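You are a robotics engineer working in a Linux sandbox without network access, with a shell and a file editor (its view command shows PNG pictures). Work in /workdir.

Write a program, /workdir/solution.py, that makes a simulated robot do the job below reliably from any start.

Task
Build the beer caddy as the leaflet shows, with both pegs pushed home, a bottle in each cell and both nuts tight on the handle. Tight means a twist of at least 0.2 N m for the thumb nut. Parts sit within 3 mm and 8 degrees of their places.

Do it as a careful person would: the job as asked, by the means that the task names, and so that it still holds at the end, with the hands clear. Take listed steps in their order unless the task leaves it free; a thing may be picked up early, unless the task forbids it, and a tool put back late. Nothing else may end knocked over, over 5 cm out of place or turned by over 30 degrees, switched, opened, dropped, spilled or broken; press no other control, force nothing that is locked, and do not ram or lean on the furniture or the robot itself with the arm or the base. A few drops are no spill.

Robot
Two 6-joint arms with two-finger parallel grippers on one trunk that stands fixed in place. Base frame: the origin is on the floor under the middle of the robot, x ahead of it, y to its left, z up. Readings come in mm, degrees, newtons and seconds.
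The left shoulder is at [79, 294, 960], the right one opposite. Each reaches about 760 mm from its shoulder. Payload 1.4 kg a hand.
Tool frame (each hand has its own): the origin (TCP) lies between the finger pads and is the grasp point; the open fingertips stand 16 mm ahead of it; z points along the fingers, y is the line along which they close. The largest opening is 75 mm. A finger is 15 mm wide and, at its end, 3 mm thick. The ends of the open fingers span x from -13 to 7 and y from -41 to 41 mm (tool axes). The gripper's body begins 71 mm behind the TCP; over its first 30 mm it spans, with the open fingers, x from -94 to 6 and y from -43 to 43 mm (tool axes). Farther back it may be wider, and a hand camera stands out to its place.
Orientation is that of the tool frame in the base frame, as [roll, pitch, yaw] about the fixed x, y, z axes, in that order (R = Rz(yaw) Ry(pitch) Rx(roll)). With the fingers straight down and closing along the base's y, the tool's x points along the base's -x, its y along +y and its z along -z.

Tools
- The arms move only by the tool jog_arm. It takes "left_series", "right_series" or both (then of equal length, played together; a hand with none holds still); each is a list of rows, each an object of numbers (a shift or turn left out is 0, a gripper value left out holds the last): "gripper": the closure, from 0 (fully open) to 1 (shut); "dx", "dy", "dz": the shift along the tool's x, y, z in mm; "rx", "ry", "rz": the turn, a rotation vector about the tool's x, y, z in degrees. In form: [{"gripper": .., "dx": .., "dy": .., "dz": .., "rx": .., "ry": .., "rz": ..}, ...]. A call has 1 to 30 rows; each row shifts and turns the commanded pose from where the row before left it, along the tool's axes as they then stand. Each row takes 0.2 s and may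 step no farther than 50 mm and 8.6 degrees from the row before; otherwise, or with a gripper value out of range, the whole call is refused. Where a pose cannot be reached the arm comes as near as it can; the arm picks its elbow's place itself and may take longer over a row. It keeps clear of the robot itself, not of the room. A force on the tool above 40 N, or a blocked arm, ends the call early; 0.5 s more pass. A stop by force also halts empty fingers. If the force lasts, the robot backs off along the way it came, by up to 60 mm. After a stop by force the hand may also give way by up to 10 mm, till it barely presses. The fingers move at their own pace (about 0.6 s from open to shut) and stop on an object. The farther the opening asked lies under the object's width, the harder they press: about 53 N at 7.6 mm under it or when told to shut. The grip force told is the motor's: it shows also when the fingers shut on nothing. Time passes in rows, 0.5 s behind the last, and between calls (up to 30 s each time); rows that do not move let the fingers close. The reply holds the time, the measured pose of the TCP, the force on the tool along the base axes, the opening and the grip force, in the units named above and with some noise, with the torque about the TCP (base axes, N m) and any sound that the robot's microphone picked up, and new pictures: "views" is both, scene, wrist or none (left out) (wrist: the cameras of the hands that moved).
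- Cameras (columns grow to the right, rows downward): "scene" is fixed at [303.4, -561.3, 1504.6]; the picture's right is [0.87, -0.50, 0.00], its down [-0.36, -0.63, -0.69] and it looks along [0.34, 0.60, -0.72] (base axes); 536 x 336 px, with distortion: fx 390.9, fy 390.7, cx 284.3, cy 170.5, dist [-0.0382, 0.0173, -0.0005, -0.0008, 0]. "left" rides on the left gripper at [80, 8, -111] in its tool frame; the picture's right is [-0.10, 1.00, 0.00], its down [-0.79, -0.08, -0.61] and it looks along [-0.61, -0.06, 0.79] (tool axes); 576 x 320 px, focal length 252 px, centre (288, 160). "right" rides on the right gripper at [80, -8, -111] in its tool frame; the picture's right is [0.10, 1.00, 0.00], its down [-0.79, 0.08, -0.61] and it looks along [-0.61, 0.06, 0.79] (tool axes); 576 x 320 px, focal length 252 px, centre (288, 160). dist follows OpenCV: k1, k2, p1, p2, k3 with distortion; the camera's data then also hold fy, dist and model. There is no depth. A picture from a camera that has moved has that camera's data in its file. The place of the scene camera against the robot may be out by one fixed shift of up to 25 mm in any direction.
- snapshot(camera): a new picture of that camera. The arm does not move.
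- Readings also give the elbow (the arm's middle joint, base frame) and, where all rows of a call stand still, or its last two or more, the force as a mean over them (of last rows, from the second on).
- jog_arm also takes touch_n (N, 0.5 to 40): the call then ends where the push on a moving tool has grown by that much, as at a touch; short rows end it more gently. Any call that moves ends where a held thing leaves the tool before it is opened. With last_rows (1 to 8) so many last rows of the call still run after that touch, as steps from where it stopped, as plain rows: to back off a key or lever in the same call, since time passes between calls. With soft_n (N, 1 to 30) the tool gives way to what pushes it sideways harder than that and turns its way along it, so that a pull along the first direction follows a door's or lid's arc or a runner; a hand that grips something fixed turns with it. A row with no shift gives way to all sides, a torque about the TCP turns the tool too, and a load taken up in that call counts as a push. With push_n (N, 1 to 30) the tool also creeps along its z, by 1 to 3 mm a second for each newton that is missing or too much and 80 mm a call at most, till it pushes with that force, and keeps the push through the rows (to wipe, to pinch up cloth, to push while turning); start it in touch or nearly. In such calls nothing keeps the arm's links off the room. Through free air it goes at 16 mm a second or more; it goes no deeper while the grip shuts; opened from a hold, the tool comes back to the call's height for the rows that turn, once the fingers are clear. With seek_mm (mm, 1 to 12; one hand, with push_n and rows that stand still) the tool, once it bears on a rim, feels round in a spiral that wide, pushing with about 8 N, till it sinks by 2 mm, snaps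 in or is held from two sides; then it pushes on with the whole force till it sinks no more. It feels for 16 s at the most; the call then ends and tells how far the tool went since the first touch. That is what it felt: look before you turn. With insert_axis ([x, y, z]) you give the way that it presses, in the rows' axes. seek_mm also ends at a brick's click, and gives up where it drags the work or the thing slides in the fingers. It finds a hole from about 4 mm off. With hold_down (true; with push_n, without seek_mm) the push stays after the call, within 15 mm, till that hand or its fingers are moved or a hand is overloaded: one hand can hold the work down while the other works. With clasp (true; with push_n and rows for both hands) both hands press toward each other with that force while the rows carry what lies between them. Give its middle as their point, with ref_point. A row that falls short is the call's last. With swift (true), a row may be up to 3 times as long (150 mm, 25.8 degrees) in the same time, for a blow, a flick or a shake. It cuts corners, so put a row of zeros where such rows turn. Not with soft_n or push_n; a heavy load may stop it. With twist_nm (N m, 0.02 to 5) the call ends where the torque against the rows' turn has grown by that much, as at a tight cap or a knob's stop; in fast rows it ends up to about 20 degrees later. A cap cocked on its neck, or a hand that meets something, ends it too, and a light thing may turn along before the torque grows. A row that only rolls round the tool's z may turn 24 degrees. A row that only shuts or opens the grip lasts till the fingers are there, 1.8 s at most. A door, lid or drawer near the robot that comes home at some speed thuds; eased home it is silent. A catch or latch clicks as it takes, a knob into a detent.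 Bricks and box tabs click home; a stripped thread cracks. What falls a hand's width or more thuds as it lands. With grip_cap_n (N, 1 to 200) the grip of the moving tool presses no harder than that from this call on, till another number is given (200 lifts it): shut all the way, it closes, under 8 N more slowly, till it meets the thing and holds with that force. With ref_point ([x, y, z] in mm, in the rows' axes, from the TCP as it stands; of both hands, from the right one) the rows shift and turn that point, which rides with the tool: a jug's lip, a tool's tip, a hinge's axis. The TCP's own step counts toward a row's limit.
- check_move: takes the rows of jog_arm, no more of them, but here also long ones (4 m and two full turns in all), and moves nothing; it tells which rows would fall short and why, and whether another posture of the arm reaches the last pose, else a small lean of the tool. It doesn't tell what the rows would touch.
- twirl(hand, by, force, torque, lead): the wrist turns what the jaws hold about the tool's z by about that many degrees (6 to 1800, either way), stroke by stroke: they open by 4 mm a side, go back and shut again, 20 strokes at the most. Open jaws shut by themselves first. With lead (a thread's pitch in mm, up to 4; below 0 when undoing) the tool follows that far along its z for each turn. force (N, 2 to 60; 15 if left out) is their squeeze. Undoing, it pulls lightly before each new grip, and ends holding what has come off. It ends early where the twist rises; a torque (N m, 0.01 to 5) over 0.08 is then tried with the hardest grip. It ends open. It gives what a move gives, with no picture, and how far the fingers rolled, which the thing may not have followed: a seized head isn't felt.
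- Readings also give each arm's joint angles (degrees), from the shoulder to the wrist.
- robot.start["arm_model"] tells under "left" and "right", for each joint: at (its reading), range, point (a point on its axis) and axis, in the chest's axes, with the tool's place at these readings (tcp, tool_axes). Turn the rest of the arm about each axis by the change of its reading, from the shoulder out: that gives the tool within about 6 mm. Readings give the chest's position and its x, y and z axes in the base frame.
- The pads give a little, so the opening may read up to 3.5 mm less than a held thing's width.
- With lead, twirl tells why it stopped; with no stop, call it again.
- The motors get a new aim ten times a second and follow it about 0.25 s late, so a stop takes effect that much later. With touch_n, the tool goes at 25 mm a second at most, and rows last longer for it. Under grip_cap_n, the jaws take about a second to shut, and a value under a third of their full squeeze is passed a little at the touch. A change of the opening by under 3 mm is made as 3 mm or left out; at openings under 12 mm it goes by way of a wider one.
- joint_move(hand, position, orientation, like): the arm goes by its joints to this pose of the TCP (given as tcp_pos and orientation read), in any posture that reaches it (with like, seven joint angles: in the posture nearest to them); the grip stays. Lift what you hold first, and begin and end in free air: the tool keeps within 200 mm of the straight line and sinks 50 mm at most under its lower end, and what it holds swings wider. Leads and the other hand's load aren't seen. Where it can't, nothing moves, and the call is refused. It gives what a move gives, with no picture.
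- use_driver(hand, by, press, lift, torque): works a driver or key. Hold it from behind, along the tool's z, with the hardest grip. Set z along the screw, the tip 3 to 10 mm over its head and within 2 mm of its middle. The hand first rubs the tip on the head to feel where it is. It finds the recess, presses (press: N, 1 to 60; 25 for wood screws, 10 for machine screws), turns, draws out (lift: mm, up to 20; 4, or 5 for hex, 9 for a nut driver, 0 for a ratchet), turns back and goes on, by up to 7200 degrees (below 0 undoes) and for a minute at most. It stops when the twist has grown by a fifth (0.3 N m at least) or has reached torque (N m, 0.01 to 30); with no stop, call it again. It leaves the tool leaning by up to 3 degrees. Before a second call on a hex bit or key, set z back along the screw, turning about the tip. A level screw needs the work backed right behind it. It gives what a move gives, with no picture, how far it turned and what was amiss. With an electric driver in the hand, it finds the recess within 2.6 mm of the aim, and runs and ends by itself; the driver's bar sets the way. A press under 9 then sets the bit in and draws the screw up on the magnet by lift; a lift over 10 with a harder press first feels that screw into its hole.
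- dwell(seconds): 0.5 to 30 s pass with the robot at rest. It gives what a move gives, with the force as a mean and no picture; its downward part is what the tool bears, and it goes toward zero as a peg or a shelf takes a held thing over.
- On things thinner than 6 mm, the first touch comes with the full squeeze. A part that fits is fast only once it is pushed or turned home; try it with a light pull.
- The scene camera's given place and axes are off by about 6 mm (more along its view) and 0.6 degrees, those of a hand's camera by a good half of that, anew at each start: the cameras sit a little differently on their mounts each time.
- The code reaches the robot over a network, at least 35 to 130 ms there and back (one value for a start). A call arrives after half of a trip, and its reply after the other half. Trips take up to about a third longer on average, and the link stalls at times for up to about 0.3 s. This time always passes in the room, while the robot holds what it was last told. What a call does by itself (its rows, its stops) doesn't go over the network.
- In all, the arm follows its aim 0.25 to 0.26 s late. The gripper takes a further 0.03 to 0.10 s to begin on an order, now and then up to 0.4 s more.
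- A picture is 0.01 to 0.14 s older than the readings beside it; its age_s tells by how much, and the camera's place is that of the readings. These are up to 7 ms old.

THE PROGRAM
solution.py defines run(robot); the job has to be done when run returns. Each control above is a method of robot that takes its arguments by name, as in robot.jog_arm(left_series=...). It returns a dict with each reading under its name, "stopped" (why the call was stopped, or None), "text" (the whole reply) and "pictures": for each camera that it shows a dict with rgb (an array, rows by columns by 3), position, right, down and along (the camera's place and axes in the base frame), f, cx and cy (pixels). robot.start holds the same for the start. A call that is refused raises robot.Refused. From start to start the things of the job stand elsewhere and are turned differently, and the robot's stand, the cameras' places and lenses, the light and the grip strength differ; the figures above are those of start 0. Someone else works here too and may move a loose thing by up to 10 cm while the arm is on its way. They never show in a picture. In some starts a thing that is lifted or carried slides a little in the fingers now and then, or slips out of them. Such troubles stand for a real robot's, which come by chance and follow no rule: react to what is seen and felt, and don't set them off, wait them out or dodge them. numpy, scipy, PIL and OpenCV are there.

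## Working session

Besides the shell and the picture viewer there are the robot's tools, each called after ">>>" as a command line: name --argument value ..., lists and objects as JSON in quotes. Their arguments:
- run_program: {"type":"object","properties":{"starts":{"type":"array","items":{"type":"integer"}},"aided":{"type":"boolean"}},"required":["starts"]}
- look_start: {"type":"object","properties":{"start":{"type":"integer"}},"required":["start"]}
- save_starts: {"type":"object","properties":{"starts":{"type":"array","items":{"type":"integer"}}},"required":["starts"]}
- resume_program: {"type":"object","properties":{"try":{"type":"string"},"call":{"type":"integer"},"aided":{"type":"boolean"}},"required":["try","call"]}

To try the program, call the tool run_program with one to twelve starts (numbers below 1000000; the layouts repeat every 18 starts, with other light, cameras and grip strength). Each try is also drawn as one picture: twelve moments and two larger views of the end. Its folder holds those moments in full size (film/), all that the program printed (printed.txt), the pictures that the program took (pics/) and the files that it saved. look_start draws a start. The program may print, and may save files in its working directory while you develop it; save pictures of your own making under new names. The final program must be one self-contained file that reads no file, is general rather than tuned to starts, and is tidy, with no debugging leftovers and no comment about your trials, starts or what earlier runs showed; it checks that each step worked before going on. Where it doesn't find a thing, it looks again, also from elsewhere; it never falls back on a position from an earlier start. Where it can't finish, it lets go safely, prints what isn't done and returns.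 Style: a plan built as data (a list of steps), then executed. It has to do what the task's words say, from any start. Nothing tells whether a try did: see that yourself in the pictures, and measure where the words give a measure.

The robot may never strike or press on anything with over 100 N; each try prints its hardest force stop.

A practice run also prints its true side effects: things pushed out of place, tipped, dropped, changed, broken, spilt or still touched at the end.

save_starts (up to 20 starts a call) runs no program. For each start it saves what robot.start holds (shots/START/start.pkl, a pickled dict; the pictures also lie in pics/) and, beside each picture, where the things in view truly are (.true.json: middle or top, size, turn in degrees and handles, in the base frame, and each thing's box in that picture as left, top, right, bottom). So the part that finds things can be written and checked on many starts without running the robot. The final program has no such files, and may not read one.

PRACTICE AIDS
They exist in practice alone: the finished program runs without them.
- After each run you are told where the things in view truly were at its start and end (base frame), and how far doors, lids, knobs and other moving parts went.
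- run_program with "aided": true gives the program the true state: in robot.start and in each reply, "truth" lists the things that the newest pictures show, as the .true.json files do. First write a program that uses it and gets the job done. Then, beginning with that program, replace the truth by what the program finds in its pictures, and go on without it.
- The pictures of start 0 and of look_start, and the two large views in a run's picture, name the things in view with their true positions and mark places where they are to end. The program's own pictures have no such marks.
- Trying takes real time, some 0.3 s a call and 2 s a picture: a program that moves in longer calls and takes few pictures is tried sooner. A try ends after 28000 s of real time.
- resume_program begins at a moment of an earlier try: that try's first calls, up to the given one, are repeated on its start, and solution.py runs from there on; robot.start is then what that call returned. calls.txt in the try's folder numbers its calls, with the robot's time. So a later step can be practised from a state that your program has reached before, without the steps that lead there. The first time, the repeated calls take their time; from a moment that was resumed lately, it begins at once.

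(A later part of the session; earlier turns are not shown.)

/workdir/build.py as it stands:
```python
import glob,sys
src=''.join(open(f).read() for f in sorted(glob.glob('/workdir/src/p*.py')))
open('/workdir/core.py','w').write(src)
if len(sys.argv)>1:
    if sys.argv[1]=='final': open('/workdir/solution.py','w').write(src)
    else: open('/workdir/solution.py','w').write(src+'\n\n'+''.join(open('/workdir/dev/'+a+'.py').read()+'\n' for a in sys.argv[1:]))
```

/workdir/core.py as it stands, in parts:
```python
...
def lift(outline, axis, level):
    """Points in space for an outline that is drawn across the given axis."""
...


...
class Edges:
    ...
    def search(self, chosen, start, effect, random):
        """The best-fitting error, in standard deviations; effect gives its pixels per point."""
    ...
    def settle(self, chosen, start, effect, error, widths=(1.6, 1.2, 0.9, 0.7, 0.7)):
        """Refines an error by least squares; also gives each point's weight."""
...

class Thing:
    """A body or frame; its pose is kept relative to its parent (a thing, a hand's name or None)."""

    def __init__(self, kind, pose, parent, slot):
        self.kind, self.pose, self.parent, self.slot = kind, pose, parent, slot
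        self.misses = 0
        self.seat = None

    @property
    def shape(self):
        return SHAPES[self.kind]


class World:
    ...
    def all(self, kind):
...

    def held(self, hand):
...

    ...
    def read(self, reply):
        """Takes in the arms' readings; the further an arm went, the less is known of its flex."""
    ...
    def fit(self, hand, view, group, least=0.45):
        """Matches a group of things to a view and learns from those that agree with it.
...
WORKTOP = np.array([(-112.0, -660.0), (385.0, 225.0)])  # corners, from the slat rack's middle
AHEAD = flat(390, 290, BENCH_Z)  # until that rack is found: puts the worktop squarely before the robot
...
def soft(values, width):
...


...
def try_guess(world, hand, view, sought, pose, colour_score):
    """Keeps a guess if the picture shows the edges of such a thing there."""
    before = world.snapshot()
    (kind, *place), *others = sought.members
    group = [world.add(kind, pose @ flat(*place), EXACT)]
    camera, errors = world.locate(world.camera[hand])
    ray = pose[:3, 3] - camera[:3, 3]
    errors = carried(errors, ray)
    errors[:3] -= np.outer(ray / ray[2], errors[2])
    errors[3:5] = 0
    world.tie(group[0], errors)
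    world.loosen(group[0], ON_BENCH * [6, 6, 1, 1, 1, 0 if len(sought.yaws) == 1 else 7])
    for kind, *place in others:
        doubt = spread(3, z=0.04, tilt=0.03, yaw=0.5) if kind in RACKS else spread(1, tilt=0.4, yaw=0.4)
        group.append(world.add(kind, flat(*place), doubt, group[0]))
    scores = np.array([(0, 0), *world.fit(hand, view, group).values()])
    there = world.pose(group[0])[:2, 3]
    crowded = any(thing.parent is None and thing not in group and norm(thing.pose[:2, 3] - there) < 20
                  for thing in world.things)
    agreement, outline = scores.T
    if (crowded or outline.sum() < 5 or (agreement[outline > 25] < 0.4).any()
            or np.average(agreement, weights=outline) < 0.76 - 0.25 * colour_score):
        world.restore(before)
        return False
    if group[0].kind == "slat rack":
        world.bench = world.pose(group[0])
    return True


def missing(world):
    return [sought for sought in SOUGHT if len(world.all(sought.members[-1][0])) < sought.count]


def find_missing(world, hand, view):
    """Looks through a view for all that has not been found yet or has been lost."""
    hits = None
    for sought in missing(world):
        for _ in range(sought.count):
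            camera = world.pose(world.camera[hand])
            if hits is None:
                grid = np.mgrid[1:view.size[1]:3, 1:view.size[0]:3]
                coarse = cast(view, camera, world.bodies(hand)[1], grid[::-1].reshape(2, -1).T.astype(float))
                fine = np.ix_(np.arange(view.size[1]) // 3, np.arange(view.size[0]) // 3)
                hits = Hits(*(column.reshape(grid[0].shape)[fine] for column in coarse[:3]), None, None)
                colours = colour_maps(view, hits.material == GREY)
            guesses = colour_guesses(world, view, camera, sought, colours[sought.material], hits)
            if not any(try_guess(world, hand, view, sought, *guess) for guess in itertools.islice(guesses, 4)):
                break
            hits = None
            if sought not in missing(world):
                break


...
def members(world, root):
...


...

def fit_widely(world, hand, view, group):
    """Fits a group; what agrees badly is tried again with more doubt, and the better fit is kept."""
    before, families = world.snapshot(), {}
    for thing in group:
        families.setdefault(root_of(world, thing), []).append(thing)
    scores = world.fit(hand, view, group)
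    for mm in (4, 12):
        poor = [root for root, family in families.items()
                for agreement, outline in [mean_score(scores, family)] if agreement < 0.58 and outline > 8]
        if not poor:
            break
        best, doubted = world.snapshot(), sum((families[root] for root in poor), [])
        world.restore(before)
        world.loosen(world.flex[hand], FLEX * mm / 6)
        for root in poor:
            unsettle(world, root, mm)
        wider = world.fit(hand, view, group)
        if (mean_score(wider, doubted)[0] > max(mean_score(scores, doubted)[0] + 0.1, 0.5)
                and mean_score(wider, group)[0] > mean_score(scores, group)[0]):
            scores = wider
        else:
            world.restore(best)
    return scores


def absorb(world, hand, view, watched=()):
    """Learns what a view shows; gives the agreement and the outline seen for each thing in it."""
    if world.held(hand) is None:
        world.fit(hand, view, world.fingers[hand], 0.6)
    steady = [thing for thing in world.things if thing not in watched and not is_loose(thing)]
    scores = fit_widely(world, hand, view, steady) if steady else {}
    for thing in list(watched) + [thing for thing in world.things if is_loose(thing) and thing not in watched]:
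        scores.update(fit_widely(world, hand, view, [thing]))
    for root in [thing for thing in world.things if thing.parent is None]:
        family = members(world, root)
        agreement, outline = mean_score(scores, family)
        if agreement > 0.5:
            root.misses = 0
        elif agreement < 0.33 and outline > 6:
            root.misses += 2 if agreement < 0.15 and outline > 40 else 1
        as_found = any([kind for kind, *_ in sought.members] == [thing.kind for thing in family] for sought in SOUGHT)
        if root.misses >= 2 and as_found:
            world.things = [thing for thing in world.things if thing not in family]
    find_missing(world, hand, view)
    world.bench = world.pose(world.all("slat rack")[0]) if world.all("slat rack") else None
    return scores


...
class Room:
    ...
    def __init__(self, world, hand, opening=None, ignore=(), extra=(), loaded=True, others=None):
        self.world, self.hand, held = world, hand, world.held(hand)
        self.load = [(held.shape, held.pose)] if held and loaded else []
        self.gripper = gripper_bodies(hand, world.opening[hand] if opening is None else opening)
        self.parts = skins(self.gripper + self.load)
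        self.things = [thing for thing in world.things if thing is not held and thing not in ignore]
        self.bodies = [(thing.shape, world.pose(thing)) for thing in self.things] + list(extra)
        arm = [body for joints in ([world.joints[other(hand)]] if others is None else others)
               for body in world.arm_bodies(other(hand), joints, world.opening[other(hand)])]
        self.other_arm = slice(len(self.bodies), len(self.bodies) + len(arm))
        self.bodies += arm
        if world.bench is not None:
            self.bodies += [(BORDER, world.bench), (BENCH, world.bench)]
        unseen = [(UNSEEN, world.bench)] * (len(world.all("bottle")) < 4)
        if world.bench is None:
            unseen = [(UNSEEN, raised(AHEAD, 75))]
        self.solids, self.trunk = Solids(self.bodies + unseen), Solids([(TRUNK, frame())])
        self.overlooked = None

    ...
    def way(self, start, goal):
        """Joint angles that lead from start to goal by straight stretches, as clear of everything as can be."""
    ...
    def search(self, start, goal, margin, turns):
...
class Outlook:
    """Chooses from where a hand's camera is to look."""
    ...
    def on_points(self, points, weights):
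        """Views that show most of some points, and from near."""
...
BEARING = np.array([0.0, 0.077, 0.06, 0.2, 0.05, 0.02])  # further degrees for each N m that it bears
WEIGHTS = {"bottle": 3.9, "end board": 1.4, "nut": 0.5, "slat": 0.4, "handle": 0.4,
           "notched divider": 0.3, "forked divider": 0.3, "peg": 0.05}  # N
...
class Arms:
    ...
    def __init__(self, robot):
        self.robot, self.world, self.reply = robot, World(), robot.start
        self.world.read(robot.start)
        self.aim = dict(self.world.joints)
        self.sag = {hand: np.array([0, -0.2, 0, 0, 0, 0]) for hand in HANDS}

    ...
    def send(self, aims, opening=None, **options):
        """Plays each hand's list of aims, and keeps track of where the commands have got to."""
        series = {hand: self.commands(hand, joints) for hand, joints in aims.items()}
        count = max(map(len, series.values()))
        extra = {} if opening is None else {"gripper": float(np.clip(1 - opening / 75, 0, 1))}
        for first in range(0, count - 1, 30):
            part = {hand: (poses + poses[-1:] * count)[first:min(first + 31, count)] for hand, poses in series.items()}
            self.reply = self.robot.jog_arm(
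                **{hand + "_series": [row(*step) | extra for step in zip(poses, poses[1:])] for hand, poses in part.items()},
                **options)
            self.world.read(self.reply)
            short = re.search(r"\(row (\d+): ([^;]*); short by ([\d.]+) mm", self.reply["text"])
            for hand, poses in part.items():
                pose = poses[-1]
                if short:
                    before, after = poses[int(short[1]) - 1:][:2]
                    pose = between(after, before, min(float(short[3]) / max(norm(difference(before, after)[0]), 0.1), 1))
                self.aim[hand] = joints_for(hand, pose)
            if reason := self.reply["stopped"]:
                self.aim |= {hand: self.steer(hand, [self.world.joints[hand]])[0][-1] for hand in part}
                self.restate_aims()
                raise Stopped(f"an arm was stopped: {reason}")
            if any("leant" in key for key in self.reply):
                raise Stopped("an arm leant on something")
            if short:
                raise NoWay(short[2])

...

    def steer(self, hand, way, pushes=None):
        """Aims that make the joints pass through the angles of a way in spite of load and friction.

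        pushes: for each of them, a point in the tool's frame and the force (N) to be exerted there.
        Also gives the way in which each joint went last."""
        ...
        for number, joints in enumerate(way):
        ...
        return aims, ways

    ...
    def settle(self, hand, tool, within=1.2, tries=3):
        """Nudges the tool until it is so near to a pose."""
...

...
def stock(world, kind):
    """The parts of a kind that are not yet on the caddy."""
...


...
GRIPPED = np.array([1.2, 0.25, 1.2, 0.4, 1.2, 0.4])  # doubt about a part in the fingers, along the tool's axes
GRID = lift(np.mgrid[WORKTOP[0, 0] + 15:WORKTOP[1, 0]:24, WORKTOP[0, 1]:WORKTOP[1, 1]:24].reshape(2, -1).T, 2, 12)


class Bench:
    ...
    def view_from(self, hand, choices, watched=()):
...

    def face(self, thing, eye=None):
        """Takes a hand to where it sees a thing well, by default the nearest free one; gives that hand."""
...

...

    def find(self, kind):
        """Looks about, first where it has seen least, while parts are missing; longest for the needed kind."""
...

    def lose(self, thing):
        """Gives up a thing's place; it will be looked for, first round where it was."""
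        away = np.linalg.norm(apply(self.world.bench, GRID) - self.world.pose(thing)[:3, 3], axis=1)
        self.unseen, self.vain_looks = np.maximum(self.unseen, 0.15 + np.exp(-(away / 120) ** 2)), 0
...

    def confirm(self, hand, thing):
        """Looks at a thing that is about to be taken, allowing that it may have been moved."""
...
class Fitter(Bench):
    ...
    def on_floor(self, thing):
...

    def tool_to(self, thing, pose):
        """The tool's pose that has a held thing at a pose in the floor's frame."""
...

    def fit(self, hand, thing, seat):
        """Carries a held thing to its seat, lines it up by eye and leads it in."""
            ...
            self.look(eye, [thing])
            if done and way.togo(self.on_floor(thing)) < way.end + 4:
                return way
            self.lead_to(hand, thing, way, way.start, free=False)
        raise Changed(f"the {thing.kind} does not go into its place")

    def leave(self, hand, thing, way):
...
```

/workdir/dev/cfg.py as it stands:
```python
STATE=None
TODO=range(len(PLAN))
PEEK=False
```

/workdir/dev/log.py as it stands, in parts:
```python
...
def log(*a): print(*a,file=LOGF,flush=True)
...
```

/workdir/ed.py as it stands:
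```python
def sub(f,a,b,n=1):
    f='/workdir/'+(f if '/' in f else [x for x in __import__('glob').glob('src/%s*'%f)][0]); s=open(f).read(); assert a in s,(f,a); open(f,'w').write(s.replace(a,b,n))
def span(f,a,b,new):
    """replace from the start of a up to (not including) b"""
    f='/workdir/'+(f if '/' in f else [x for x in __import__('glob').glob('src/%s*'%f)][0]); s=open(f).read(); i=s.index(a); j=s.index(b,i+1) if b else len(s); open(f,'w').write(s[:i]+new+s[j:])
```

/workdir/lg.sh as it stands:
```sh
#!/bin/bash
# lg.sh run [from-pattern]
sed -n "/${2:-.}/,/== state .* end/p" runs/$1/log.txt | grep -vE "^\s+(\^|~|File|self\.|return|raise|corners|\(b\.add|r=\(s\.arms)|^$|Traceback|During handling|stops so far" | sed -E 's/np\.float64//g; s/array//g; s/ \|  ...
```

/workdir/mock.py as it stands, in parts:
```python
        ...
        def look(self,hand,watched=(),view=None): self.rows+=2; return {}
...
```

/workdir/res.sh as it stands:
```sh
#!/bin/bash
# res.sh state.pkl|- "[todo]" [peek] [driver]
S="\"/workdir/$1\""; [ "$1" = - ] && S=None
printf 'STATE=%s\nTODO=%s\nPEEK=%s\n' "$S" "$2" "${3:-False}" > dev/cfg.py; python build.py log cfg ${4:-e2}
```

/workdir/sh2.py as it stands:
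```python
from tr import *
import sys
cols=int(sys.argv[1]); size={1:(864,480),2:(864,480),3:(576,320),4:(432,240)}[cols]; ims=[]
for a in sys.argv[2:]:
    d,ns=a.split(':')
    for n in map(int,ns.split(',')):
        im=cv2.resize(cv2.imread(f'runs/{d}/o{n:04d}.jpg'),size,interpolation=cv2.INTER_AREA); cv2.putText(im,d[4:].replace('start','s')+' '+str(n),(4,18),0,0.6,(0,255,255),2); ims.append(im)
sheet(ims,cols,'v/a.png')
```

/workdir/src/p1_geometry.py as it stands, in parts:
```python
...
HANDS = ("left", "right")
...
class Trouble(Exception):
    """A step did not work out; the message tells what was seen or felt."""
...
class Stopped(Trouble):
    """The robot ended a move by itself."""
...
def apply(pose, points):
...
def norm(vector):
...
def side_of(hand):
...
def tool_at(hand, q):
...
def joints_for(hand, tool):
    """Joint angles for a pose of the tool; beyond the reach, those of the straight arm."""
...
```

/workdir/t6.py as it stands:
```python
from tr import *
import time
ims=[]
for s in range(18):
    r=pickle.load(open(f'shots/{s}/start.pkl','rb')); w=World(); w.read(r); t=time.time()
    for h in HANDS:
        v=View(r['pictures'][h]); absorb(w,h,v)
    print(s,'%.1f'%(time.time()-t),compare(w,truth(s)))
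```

View /workdir/v/a.png

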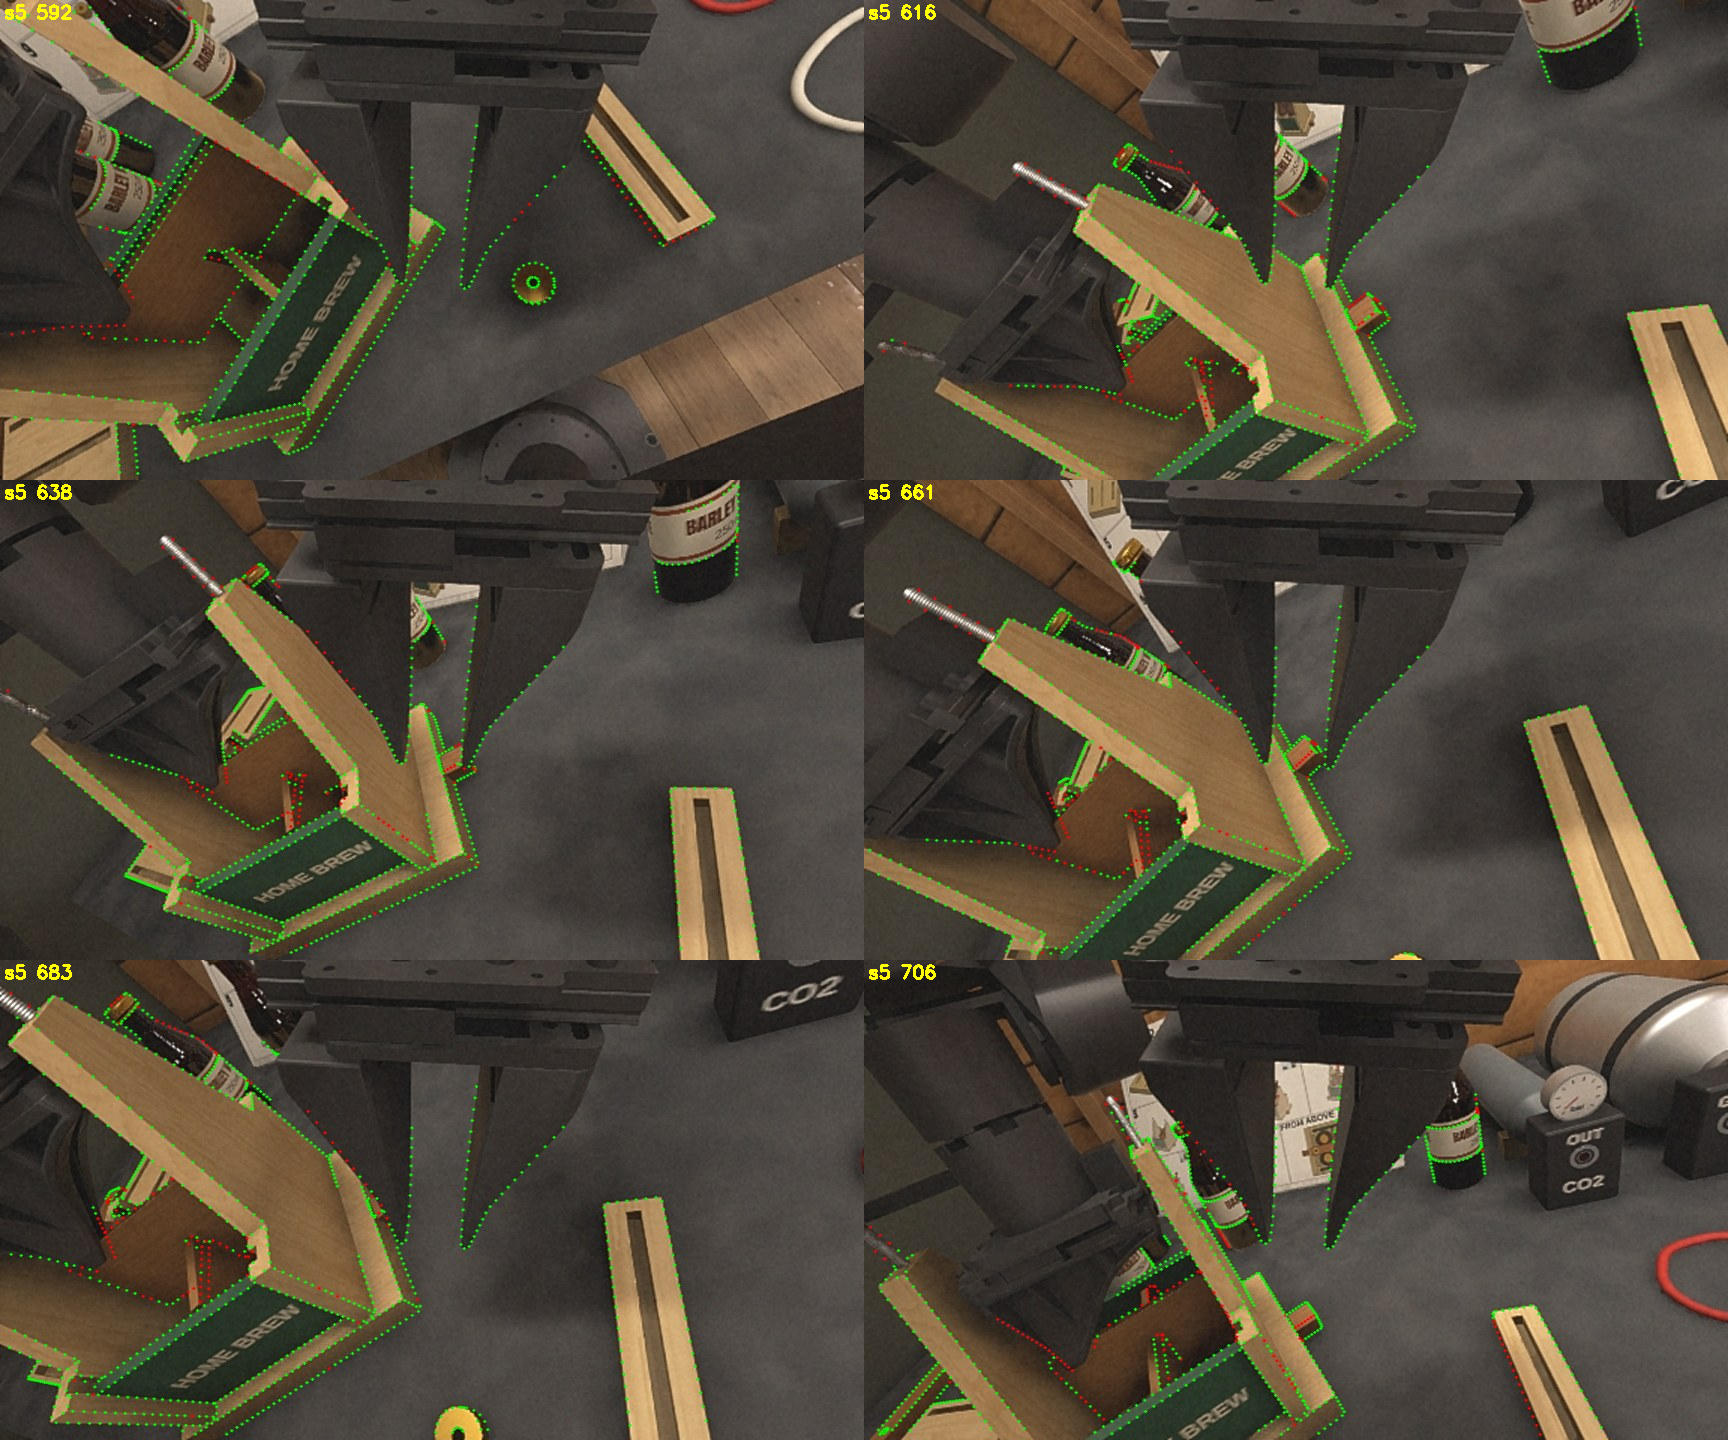

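```bash
cd /workdir && for s in 1 2 3 4 5 7 8; do echo "--- $s"; grep -v "look \|move " runs/032_start$s/log.txt | grep -B1 -A3 "leave.*bottle" | grep -E "press|check" | sed -E 's/ +/ /g; s/rows.*->//; s/ F .*//' | awk '/press/{if(l)print l; l=$0} /check/{c=$0; sub(/.*\[/,"[",c); l2=c} /check/{l=l" "c} END{print l}' | cut -c1-150; done; sed -n 150,207p src/p2_shapes.py
```

```text
--- 1
 press 636  togo -0.4 off [0.2 1.7 0. ] turn [ 0.1 -0.2 -0.3] [-0.01 -0.02 -0.26] [ 0.23 0.26 -0.14]
 press 686  togo 0.5 off [2.2 1.8 0. ] turn [ 0.2 0. -0.1] [-0. -0.1 -1.34] [ 0.12 -0.05 -0.55]
 press 718  togo 0.4 off [-0.3 1.8 0. ] turn [ 0.4 -0. -0.1] [-0. 0.08 1.23] [-0. 0.26 0.33]
 press 751  togo 0.4 off [-0.1 -0.5 0. ] turn [ 0.2 -0.1 -0. ] [-0.07 0.26 0.72] [-0.35 0.26 0.09]
--- 2
 press 458  togo -0.1 off [-0. 1.7 0. ] turn [ 0.2 -0.1 0.2] [ 0.19 0.1 -0.32] [0.13 0.07 0.07]
 press 488  togo 0.2 off [-1. 0.3 0. ] turn [ 0. 0.3 -0.1] [-0.03 -0.11 0.9 ] [-0.31 -0.02 -0.39]
 press 517  togo 1.0 off [-0.6 0.6 0. ] turn [ 0.1 -0. -0.1] [-0.02 -0.02 0.79] [-0.03 -0.2 0.02]
 press 551  togo -0.1 off [3.8 0.1 0. ] turn [-0.2 -0.5 0.5] [0.02 0.08 1.04] [-0.06 0.35 -0.28]
--- 3
 press 484  togo 0.1 off [-0. 0.7 0. ] turn [-0. -0.1 -0. ] [-0. -0.09 -0.25] [0.97 0.16 0.29]
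 press 519  togo 0.7 off [-0. 2.4 0. ] turn [ 0.5 -0. -0.1] [-0.47 0.67 -0.45] [-0.47 0.83 0.15]
 press 554  togo 0.0 off [-1.4 0.9 0. ] turn [-0. 0.2 0. ] [-0.21 0.3 0.65] [-0.49 0.24 0.22]
 press 587  togo 1.5 off [0.6 2.1 0. ] turn [0.3 0. 0. ] [0.11 0.23 0.39] [-0.01 0.24 0.09]
--- 4
 press 469  togo 0.0 off [0.9 0.5 0. ] turn [ 0.1 -0.2 -0.1] [ 0.09 -0.51 -0.68] [ 0.97 -0.17 0.04]
 press 497  togo 0.4 off [2.5 1. 0. ] turn [ 0. -0.3 0. ] [ 0.02 0.03 -0.44] [-0.15 -0.1 -0.34]
 press 528  togo 0.5 off [2.7 0.3 0. ] turn [ 0.2 -0.4 0. ] [ 0.19 -0.52 0.92] [-0.22 -0.73 0.27]
 press 563  togo 0.6 off [-0.5 1.7 0. ] turn [ 0.2 0. -0.1] [-0.05 -0.01 -0.37] [ 0.08 0.03 -0.53]
--- 5
 press 733  togo -0.0 off [0.1 0.3 0. ] turn [ 0.1 -0.3 0.2] [ 0.05 -0.11 -0.79] [ 0.66 -0.09 -0.08]
 press 766  togo 1.8 off [-0.6 5. 0. ] turn [ 0.5 -0.2 -0.3] [ 0.05 0.02 -2.1 ] [0.38 0.7 0.11]
 press 814  togo 0.5 off [-2.5 -0.1 0. ] turn [ 0.1 -0.1 0.1] [-0.09 0.08 -0.18] [-0.09 0.01 -0.11]
 press 849  togo 0.6 off [0.5 0.6 0. ] turn [ 0. -0.1 0.1] [-0.02 -0.09 -1.02] [-0.07 -0.09 -0.19]
--- 7
 press 539  togo 0.1 off [-1.1 1. 0. ] turn [ 0. 0.1 -0.1] [-0.07 0.11 -0.55] [-0.04 0.28 -0.1 ]
 press 567  togo 0.8 off [0. 1.2 0. ] turn [ 0.2 0. -0.1] [-0. -0.03 -0.22] [-0.14 -0.08 0.06]
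 press 601  togo 0.7 off [0.7 1.2 0. ] turn [ 0.2 -0.2 -0. ] [ 0.07 -0.03 -0.35] [ 0.05 0.06 -0.01]
 press 633  togo 1.2 off [1.5 1.3 0. ] turn [ 0.2 -0. -0.1] [-0.07 0.42 0.32] [-0.32 0.47 -0.08]
--- 8
 press 585  togo 0.1 off [-0.1 1.5 0. ] turn [ 0.3 -0.4 0. ] [ 0.16 0.18 -1.7 ] [ 0.32 -0.29 -0.11]
 press 620  togo 0.5 off [-1.6 -0.8 0. ] turn [-0. -0.1 -0.1] [-0.38 -0.07 -0.18] [-0.31 -0.5 -0.33]
 press 655  togo 1.1 off [ 0.3 -0.2 0. ] turn [-0. -0.3 -0.3] [0.46 0.42 1.24] [0.42 0.65 0.37]
 press 686  togo 1.9 off [-1.4 1.7 0. ] turn [ 0.3 0.1 -0. ] [-0.02 -0.13 0.02] [-0.05 0.02 0.08]
    shape.turned([(80, 27), (100, 27), (120, 19.3), (140, 11.7), (158, 11.7)], 2, GLASS)
    return shape.turned([(158, 15), (168, 15)], 2, BRASS, [0, 1])


FINGER_TIP = np.array([(5.5, .1, 15.7), (5.5, 2.9, 15.7), (-5.4, .1, 15.7), (-5.4, 2, 15.7), (-17.3, .1, 2.6)])


def finger_shape(way):
    """A finger, with its pad in the plane y = 0; way tells on which side of it the finger lies."""
    shape, mirror = Shape(4), np.array([1, way, 1])
    tip = FINGER_TIP * mirror
    knee = np.array([(6.1, 7.4, -11.7), (6.1, 1.6, -11.7), (-29.1, .6, -11.7), (-29.1, 5, -11.7)]) * mirror
    root = np.array([(7.4, 22.7, -52), (7.4, 4, -52), (-46.4, 1.8, -31), (-71, 4, -52), (-71, 20, -52)]) * mirror
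    shape.solids += [solid(np.vstack([tip, knee]), ROBOT), solid(np.vstack([knee, root]), ROBOT)]
    shape.lines += [(tip[1], knee[0]), (knee[0], root[0]), (tip[0], tip[1]), (tip[0], tip[2]),
                    (tip[2], tip[4]), (tip[4], knee[2]), (knee[2], root[2])]
    return shape.box((-92, 7.5), sorted((4 * way, 24 * way)), (-70, -52), ROBOT, edges=False)


def hand_shape(side):
    shape = Shape().box((-94, 7), span(90), (-101, -70), ROBOT, edges=False)
    shape.box((-20, 7), sorted((0, 45 * side)), (-76, -62), ROBOT, edges=False)
    return shape.box((-74, -14), span(60), (-195, -101), ROBOT, edges=False)


def camera_shape(side):
    shape = Shape().box((74, 104), span(30, 8 * side), (-136, -106), ROBOT, edges=False)
    return shape.box((-14, 74), span(14, 4 * side), (-128, -112), ROBOT, edges=False)


SHAPES = {name: shape.finish() for name, shape in {
    "floor": floor_shape(),
    "end board": board_shape(),
    "peg": Shape(3).box((-30, -8), span(18), span(18), BROWN).turned(
        [(-8, 3.9), (26, 3.9), (30, 2.4)], 0, BROWN, [2]),
    "slat": Shape().box(span(129), span(8), (0, 72), GREEN),
    "notched divider": divider_shape((0, 40), (40, 72)),
    "forked divider": divider_shape((32, 64), (0, 32)),
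    "bottle": bottle_shape(),
    "handle": handle_shape(),
    "nut": Shape(3).turned([(0, 7.8), (4, 7.8)], 2, BRASS, [0]).turned(
        [(4, 12.5), (14, 12.5)], 2, BRASS, [0, 1]).hole(ring(3.4), 2, 14),
    "board rack": Shape().box(span(104), span(100), (0, 23.6), PALE),
    "slat rack": Shape().box(span(124), span(146), (0, 13.8), PALE),
    "divider stand": Shape().box(span(133.5), span(27.5), (0, 13.8), PALE),
    "turning space": Shape().prism(ring(135, 16), 2, 0, 100, PALE, edges=False),
    "finger +": finger_shape(1), "finger -": finger_shape(-1),
    "left hand": hand_shape(1), "right hand": hand_shape(-1),
    "left camera": camera_shape(1), "right camera": camera_shape(-1),
    "link": Shape().box(span(310), span(70), span(70), ROBOT, edges=False),
    "wrist": Shape().prism(ring(31, 12, (37, 0)), 2, -30, 90, ROBOT, edges=False).prism(
        [(-67, -20), (-37, -30), (37, 30), (37, 90), (3, 90), (-67, 20)], 1, -32, 32, ROBOT, edges=False),
}.items()}


def gripper_bodies(hand, opening):
    return [(SHAPES["finger +"], frame((0, opening / 2, 0))), (SHAPES["finger -"], frame((0, -opening / 2, 0))),
            (SHAPES[hand + " hand"], frame()), (SHAPES[hand + " camera"], frame())]
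```

```bash
cd /workdir && W=170 ./lg.sh 032_start5 | grep -B16 -A30 "peg is not seen" | grep -v "push\|move" | cut -c1-150; python sh2.py 2 032_start5:389,390,392,394
```

```text
 look 389 left 0.2s peg:0.69/12 nut:0.26/5
 check peg left 0.69 12 [-1.06 0.01 0.09]
 look 390 right 0.1s peg:0.48/31
 check peg right 0.00 0 [-16.44 0.35 0.28]
 look 392 left 0.4s slat r:0.54/12 peg:0.50/9
 check peg left 0.50 9 [-15.34 0.45 0.29]
 look 394 right 0.3s peg:0.86/8
 check peg right 0.86 8 [-13.38 0.47 0.46]
 NOTE 396 left hand out of reach, approached as far as the arm can row 1 (row 1: the arm would meet the robot's body; short by 4.0 mm and 4.0 degrees)
 look 398 left 0.2s peg:0.58/14
 check peg left 0.58 14 [-12.64 0.45 0.55]
 look 400 right 0.1s peg:0.86/14
 check peg right 0.86 14 [-10.81 0.43 0.77]
== state 400 t=751.8 trouble 5
recover peg
 look 402 left 0.2s peg:0.35/16
 look 403 right 0.1s peg:0.20/19
 look 404 left 0.1s peg:0.31/17
 check peg left 0.00 0 [ 0.79 -0.37 0.4 ]
 look 405 right 0.1s peg:0.24/19
 check peg right 0.00 0 [ 0.79 -0.37 0.4 ]
 look 408 left 0.1s peg:0.29/9
 check peg left 0.00 0 [ 0.72 -0.36 0.39]
 look 410 right 0.1s peg:0.64/22
 check peg right 0.64 22 [ 0.66 -0.36 0.41]
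 look 412 left 0.1s floor:0.57/29
 look 415 left 0.1s floor:0.54/28 nut:0.57/4
 look 419 right 0.2s peg:0.55/31 bottle:0.50/9
 look 422 right 0.1s peg:0.53/31
```

View /workdir/v/a.png

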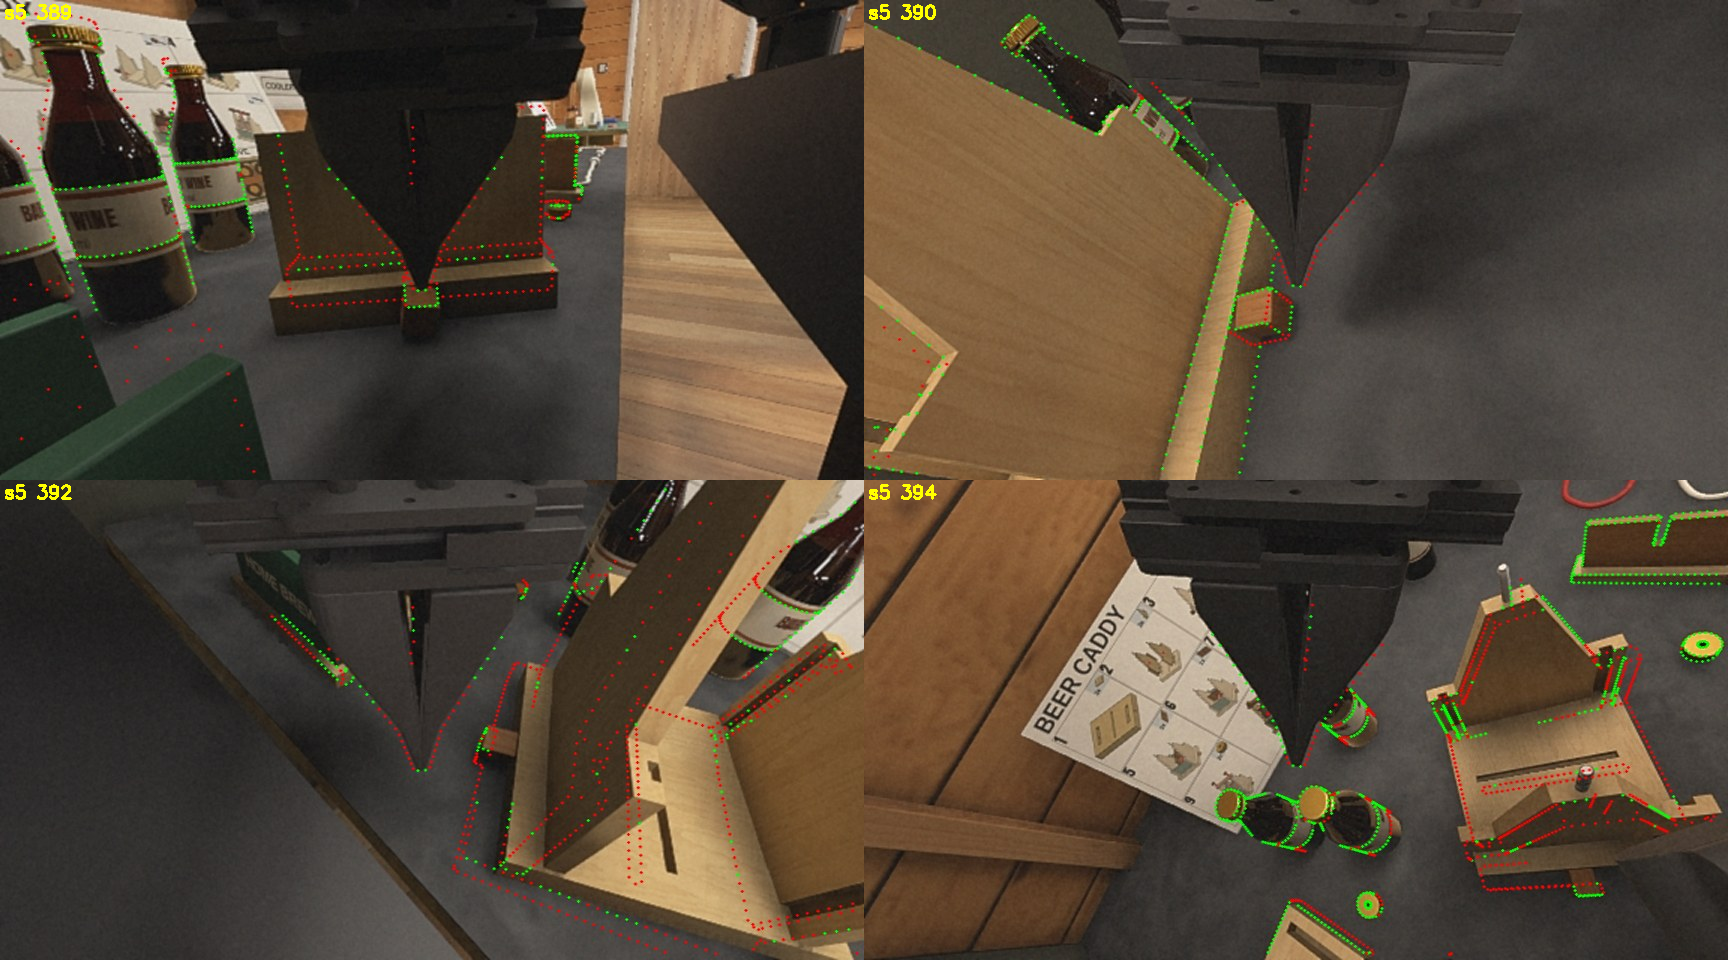

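```bash
cd /workdir && cat > /tmp/e.py <<'E'
from ed import *
# finds need a second view
sub('p4','''class Thing:
    """A body or frame; its pose is kept relative to its parent (a thing, a hand's name or None)."""

    def __init__(self, kind, pose, parent, slot):
        self.kind, self.pose, self.parent, self.slot = kind, pose, parent, slot
        self.misses = 0
        self.seat = None
''','''class Thing:
    """A body or frame; its pose is kept relative to its parent (a thing, a hand's name or None)."""

    misses = 0  # views in a row that have not shown it where it should be
    found_from = None  # the camera's place when it was found, until a view from elsewhere has borne that out
    seat = None

    def __init__(self, kind, pose, parent, slot):
        self.kind, self.pose, self.parent, self.slot = kind, pose, parent, slot
''')
sub('p5','''        world.bench = world.pose(group[0])
    return True
''','''        world.bench = world.pose(group[0])
    elif group[0].kind != "floor":
        group[0].found_from = camera[:3, 3]
    return True
''')
sub('p5','''def find_missing(world''','''def doubtful(world):
    return [thing for thing in world.things if thing.found_from is not None]


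def find_missing(world''')
sub('p5','''        if agreement > 0.5:
            root.misses = 0
''','''        if agreement > 0.5:
            root.misses = 0
            if root in doubtful(world) and outline > 6 and norm(world.pose(world.camera[hand])[:3, 3] - root.found_from) > 80:
                root.found_from = None
''')
sub('p6','''(len(world.all("bottle")) < 4)''','''(sum(bottle.found_from is None for bottle in world.all("bottle")) < 4)''')
# widening
sub('p5','''def fit_widely(world, hand, view, group):
    """Fits a group; what agrees badly is tried again with more doubt, and the better fit is kept."""
''','''def fit_widely(world, hand, view, group, flex=0.0):
    """Fits a group; what agrees badly is tried again with more doubt, and the better fit is kept.

    flex is the share of that doubt that also falls on the camera's own place."""
''')
sub('p5','FLEX * mm / 6)','FLEX * mm * flex)')
sub('p5','fit_widely(world, hand, view, steady) if','fit_widely(world, hand, view, steady, 0.17) if')
sub('p5','''        scores.update(fit_widely(world, hand, view, [thing]))
''','''        scores.update(world.fit(hand, view, [thing]) if thing.seat else fit_widely(world, hand, view, [thing]))
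''')
# search
sub('p9','''GRID = lift(np.mgrid[WORKTOP[0, 0] + 15:WORKTOP[1, 0]:24, WORKTOP[0, 1]:WORKTOP[1, 1]:24].reshape(2, -1).T, 2, 12)
''','''# Points over the worktop that a search has to see: just above it, and as high as a bottle's cap.
GRID = np.mgrid[WORKTOP[0, 0] + 15:WORKTOP[1, 0]:28, WORKTOP[0, 1]:WORKTOP[1, 1]:28, 12:166:150].reshape(3, -1).T
''')
span('p9','    def find(self, kind):','    def lose(self','''    def search(self, kinds):
        """Takes one more look for things of these kinds, at what has been seen least."""
        world = self.world
        points, known = apply(AHEAD if world.bench is None else world.bench, GRID), len(world.things)
        wanted = self.unseen * np.where(GRID[:, 2] > 100, "bottle" in kinds, kinds != ["bottle"])
        free = [hand for hand in HANDS if not world.held(hand)]
        weights = {hand: wanted * soft(side_of(hand) * points[:, 1] + 60, 50) for hand in free}
        hand = max(free, key=lambda hand: weights[hand].sum() * world.random.uniform(0.6, 1))
        self.unseen **= 0.75
        self.view_from(hand, Outlook(world, hand).on_points(points, weights[hand] ** 2))
        self.vain_looks = (self.vain_looks + 1) * (len(world.things) <= known)

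    def find(self, kind):
        """Looks about while parts are missing, longest for those that are needed now, and checks each new find."""
        world = self.world
        while True:
            kinds = [sought.members[-1][0] for sought in missing(world)]
            needed = {"end board", "floor", "bottle"} & set(kinds) or kind in kinds and not stock(world, kind)
            if kinds and self.vain_looks < (25 if needed else 10):
                self.search(kinds)
            elif needed:
                self.vain_looks = 0
                raise Trouble("not found: " + ", ".join(kinds))
            elif doubtful(world):
                thing = doubtful(world)[0]
                with contextlib.suppress(Changed):
                    self.confirm(self.face(thing), thing)
                thing.found_from = None
            else:
                return

''')
sub('p9','''away = np.linalg.norm(apply(self.world.bench, GRID) - self.world.pose(thing)[:3, 3], axis=1)''','''away = np.linalg.norm(apply(self.world.bench, GRID)[:, :2] - self.world.pose(thing)[:2, 3], axis=1)''')
# aims after a short row
span('p7','            short = re.search','    def steer(','''            self.aim |= {hand: joints_for(hand, poses[-1]) for hand, poses in part.items()}
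            short = re.search(r"\\(row \\d+: ([^;]*); short by", self.reply["text"])
            if reason := self.reply["stopped"] or short and short[1]:
                self.restate_aims(part)
                raise Stopped(f"an arm was stopped: {reason}")
            if any("leant" in key for key in self.reply):
                raise Stopped("an arm leant on something")

    def restate_aims(self, stopped):
        """Commands the aims outright, since a stop has replaced them by poses that are not known closely."""
        for hand in stopped:
            self.sag[hand] = SAG
            self.aim[hand] = self.steer(hand, [self.world.joints[hand]])[0][-1]
        for hand in HANDS:
            pose = tool_at(hand, self.aim[hand])
            orientation = Rotation.from_matrix(pose[:3, :3]).as_euler("xyz", degrees=True)
            with contextlib.suppress(self.robot.Refused):
                self.reply = self.robot.joint_move(hand=hand, position=pose[:3, 3].tolist(), orientation=orientation.tolist(),
                                                   like=list(self.reply[hand + "_joint angles"]))
        self.world.read(self.reply)

''')
sub('p7','{hand: np.array([0, -0.2, 0, 0, 0, 0]) for hand in HANDS}','dict.fromkeys(HANDS, SAG)')
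sub('p7','WEIGHTS = {','SAG = np.array([0, -0.2, 0, 0, 0, 0])  # degrees by which a joint\'s aim is off at rest, until that is learnt\nWEIGHTS = {')
E
python /tmp/e.py; grep -n "class Trouble" -A14 src/p1_geometry.py; grep -n "NoWay" src/*.py | cut -c1-140
```

```text
17:class Trouble(Exception):
18-    """A step did not work out; the message tells what was seen or felt."""
19-
20-
21-class Changed(Trouble):
22-    """The things are not as the plan had them."""
23-
24-
25-class NoWay(Trouble):
26-    """An arm can't get to a pose without touching something."""
27-
28-
29-class Stopped(Trouble):
30-    """The robot ended a move by itself."""
31-
src/p1_geometry.py:25:class NoWay(Trouble):
src/p6_planning.py:150:            raise NoWay(f"the {self.hand} arm does not reach so far")
src/p6_planning.py:157:            raise NoWay(f"the {self.hand} arm has no free way")
src/p9_bench.py:49:            with contextlib.suppress(NoWay):
src/p9_bench.py:75:        except NoWay:
src/p9_bench.py:90:        except NoWay:
src/p9_bench.py:207:            raise NoWay(f"there is no place to which the {thing.kind} can be moved")
src/p9_bench.py:265:            raise NoWay("there is no place for the caddy that the arms can reach")
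src/pa_fitting.py:79:            raise NoWay(f"the {hand} hand can't bring the {seat.kind} to its place as it holds it")
src/pa_fitting.py:207:        raise NoWay(f"no way was found to bring the {seat.kind} to its place")
src/pb_finishing.py:21:            raise NoWay("the hands have no room to push")
```

```bash
cd /workdir && cat > /tmp/e.py <<'E'
from ed import *
sub('p7','''                raise Stopped(f"an arm was stopped: {reason}")
''','''                raise (Stopped if self.reply["stopped"] else NoWay)(f"an arm was stopped: {reason}")
''')
sub('pa','''    def fit(self, hand, thing, seat):''','''    def centre(self, hand, thing, way, eye):
        """Sets a held thing in the middle of the play that it has at its seat."""
        for _ in range(3):
            if norm((self.on_floor(thing) - way.home)[:2, 3]) < 1.0:
                return
            self.arms.settle(hand, self.tool_to(thing, way.pose(1.0)), 0.7, 2)
            self.look(eye, [thing])
            log('   centre',self.on_floor(thing)[:3,3]-way.home[:3,3])

    def fit(self, hand, thing, seat):''')
sub('pa','''way.end + 4:
                return way
''','''way.end + 4:
                if seat.kind == "bottle":
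                    self.centre(hand, thing, way, eye)
                return way
''')
E
python /tmp/e.py; python build.py; export OMP_NUM_THREADS=1; cat m4.py; cat mock.py | head -80
```

```text
from mock import *
import traceback
def dump(o,f):
    class P(pickle.Pickler):
        def persistent_id(s,x):
            if isinstance(x,Shape): return ('S',[k for k,v in SHAPES.items() if v is x][0])
            if isinstance(x,type) and getattr(core,x.__name__,None) is x and x.__module__=='core': return ('C',x.__name__)
    with open(f,'wb') as h: P(h).dump(o)
if __name__=='__main__':
  for s in eval(sys.argv[1]):
    b=make(s,Builder); t=time.time(); out=''
    try:
        for i,st in enumerate(PLAN[:int(sys.argv[2])]):
            for k in range(3):
                try: st.action(b,seats_from(i)); break
                except Changed as e: b.ev.append('(%s)'%e)
            b.ev.append('[%d]'%i)
    except (Trouble,Changed) as e:
        tb=e.__traceback__; fr=[]; loc={}
        while tb: fr.append(tb.tb_frame.f_code.co_name); loc.update({k:v for k,v in tb.tb_frame.f_locals.items() if k in('start','goal','hand','opening','tools')}); tb=tb.tb_next
        out='FAIL %s %s'%(e,'>'.join(fr[1:])); dump((b.world,loc,b.reserved),f'mk/{s}.pkl')
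    print(s,'%.0fs cpu, %.0fs sim'%(time.time()-t,b.rows*.2),re.sub(r'\[\d+\] ','',' '.join(b.ev)).replace('bottle','b').replace('handle','h'),out,flush=True)
from tr import *
import core,sys,time
core.find_missing=lambda *a:None; core.log=lambda *a:None
def make(s,cls=None,verbose=False):
    cls=cls or Bench
    class R: start=pickle.load(open(f'/workdir/shots/{s}/start.pkl','rb'))
    class B(cls):
        rows=0; ev=[]
        def look(self,hand,watched=(),view=None): self.rows+=2; return {}
        def confirm(self,hand,thing): pass
        def check(self,*a): pass
        def turn_nut(self,*a): return True
        def slide(self,move):
            super().slide(move); F=self.world.pose(self.floor); self.ev.append('@%.0f,%.0f,%.0f'%(*F[:2,3],yaw_of(F)))
        def watch(self,hand,thing,way):
            self.doubt_of=lambda t,p,n=[1]:(n.pop() if n else 0,np.ones(6)); return super().watch(hand,thing,way)
        def grasp(self,move):
            self.width=HANDLING[move.thing.kind].width; self.ev.append(move.hand[0]+':'+move.thing.kind.split()[0]); return super().grasp(move)
    b=B(R); w=b.world; A=b.arms; b.ev=[]; tr=truth(s)
    w.bench=[T for n,T in tr if n=='slat rack'][0]
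    stand=[T for n,T in tr if n=='divider stand'][0]
    for S,P in((SOUGHT[0],w.bench),(SOUGHT[2],stand)):
        r=w.add(S.members[0][0],P,EXACT)
        for k,*p in S.members[1:]: w.add(k,flat(*p),EXACT,r)
    rnd=np.random.default_rng(s)
    for n,T in tr:
        if n in('floor','bottle','handle','peg','nut'): w.add(n,T@flat(0,0,0,180*(n=='peg')*rnd.integers(2)),EXACT)
    while missing(w):
        k=missing(w)[0].members[0][0]; P=w.bench@flat(*rnd.uniform([-60,-580],[330,-150]),0)
        if Solids([(t.shape,w.pose(t)) for t in w.things]).gaps(apply(P,skin(SHAPES[k],11.))).min()>35: w.add(k,P,EXACT)
    def steer(hand,way,pushes=None): return list(way),np.zeros(6)
    def send(aims,opening=None,**o):
        for h,a in aims.items():
            b.rows+=len(A.commands(h,a))+2; A.aim[h]=a[-1]
            if min(map(joint_room,a))<-3: b.ev.append('LIMIT%.0f'%min(map(joint_room,a)))
            w.joints[h]=a[-1]
            if opening is not None:
                w.opening[h]=opening or getattr(b,'width',0)
                for f,way in zip(w.fingers[h],(1,-1)): f.pose=frame((0,way*w.opening[h]/2,0))
    A.force=lambda h:0; A.steer=steer; A.send=send; A.picture=lambda h:None
    return b
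def top(b,title=''):
    w=b.world; im=np.full((480,400,3),255,np.uint8); P=lambda p:np.c_[(p[:,0]-100)*.5,(500-p[:,1])*.5].astype(np.int32)
    for sh,T,c in [(sh,T,(225,225,255)) for sh,T in b.reserved]+[(t.shape,w.pose(t),(0,0,0)) for t in w.things]:
        cv2.polylines(im,[cv2.convexHull(P(apply(T,sh.corners)))],True,c)
    cv2.putText(im,title,(5,20),0,0.7,(0,0,0),2); cv2.rectangle(im,(0,0),(399,479),(0,0,0),1)
    return im
```

```bash
cd /workdir && export OMP_NUM_THREADS=1 && python t6.py | cut -c1-200; ./res.sh - "range(1)"
```

```text
0 2.4 ['worst 1.6', 'MISSING bottle']
1 2.4 ['FALSE nut [ 531. -346.  740.] d=439', 'FALSE bottle [ 403. -167.  740.] d=57', 'worst 0.8', 'MISSING floor divider stand bottle bottle nut']
2 2.3 ['worst 1.8', 'MISSING divider stand bottle']
3 2.4 ['worst 1.3', 'MISSING bottle']
4 2.1 ['worst 1.5', 'MISSING bottle bottle']
5 2.1 ['worst 1.5', 'MISSING bottle nut']
6 2.5 ['FALSE divider stand [ 478. -361.  740.] d=57', 'FALSE notched divider [ 476. -362.  744.] d=58', 'FALSE peg [ 490. -255.  749.] d=34', 'FALSE peg [ 557. -230.  749.] d=31', 'worst 1.1', 'MISSI
7 2.2 ['worst 1.5', 'MISSING ']
8 2.0 ['worst 1.2', 'MISSING bottle']
9 2.4 ['FALSE nut [ 367. -137.  740.] d=16', 'worst 2.5', 'MISSING floor peg divider stand bottle nut']
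10 2.2 ['worst 1.8', 'MISSING bottle']
11 2.5 ['worst 1.5', 'MISSING bottle']
12 1.7 ['worst 1.3', 'MISSING bottle']
13 2.9 ['worst 1.5', 'MISSING floor bottle']
14 1.9 ['worst 1.2', 'MISSING bottle bottle bottle nut']
15 2.6 ['worst 1.5', 'MISSING bottle bottle']
16 2.1 ['worst 1.8', 'MISSING ']
17 2.0 ['worst 1.8', 'MISSING bottle']
```

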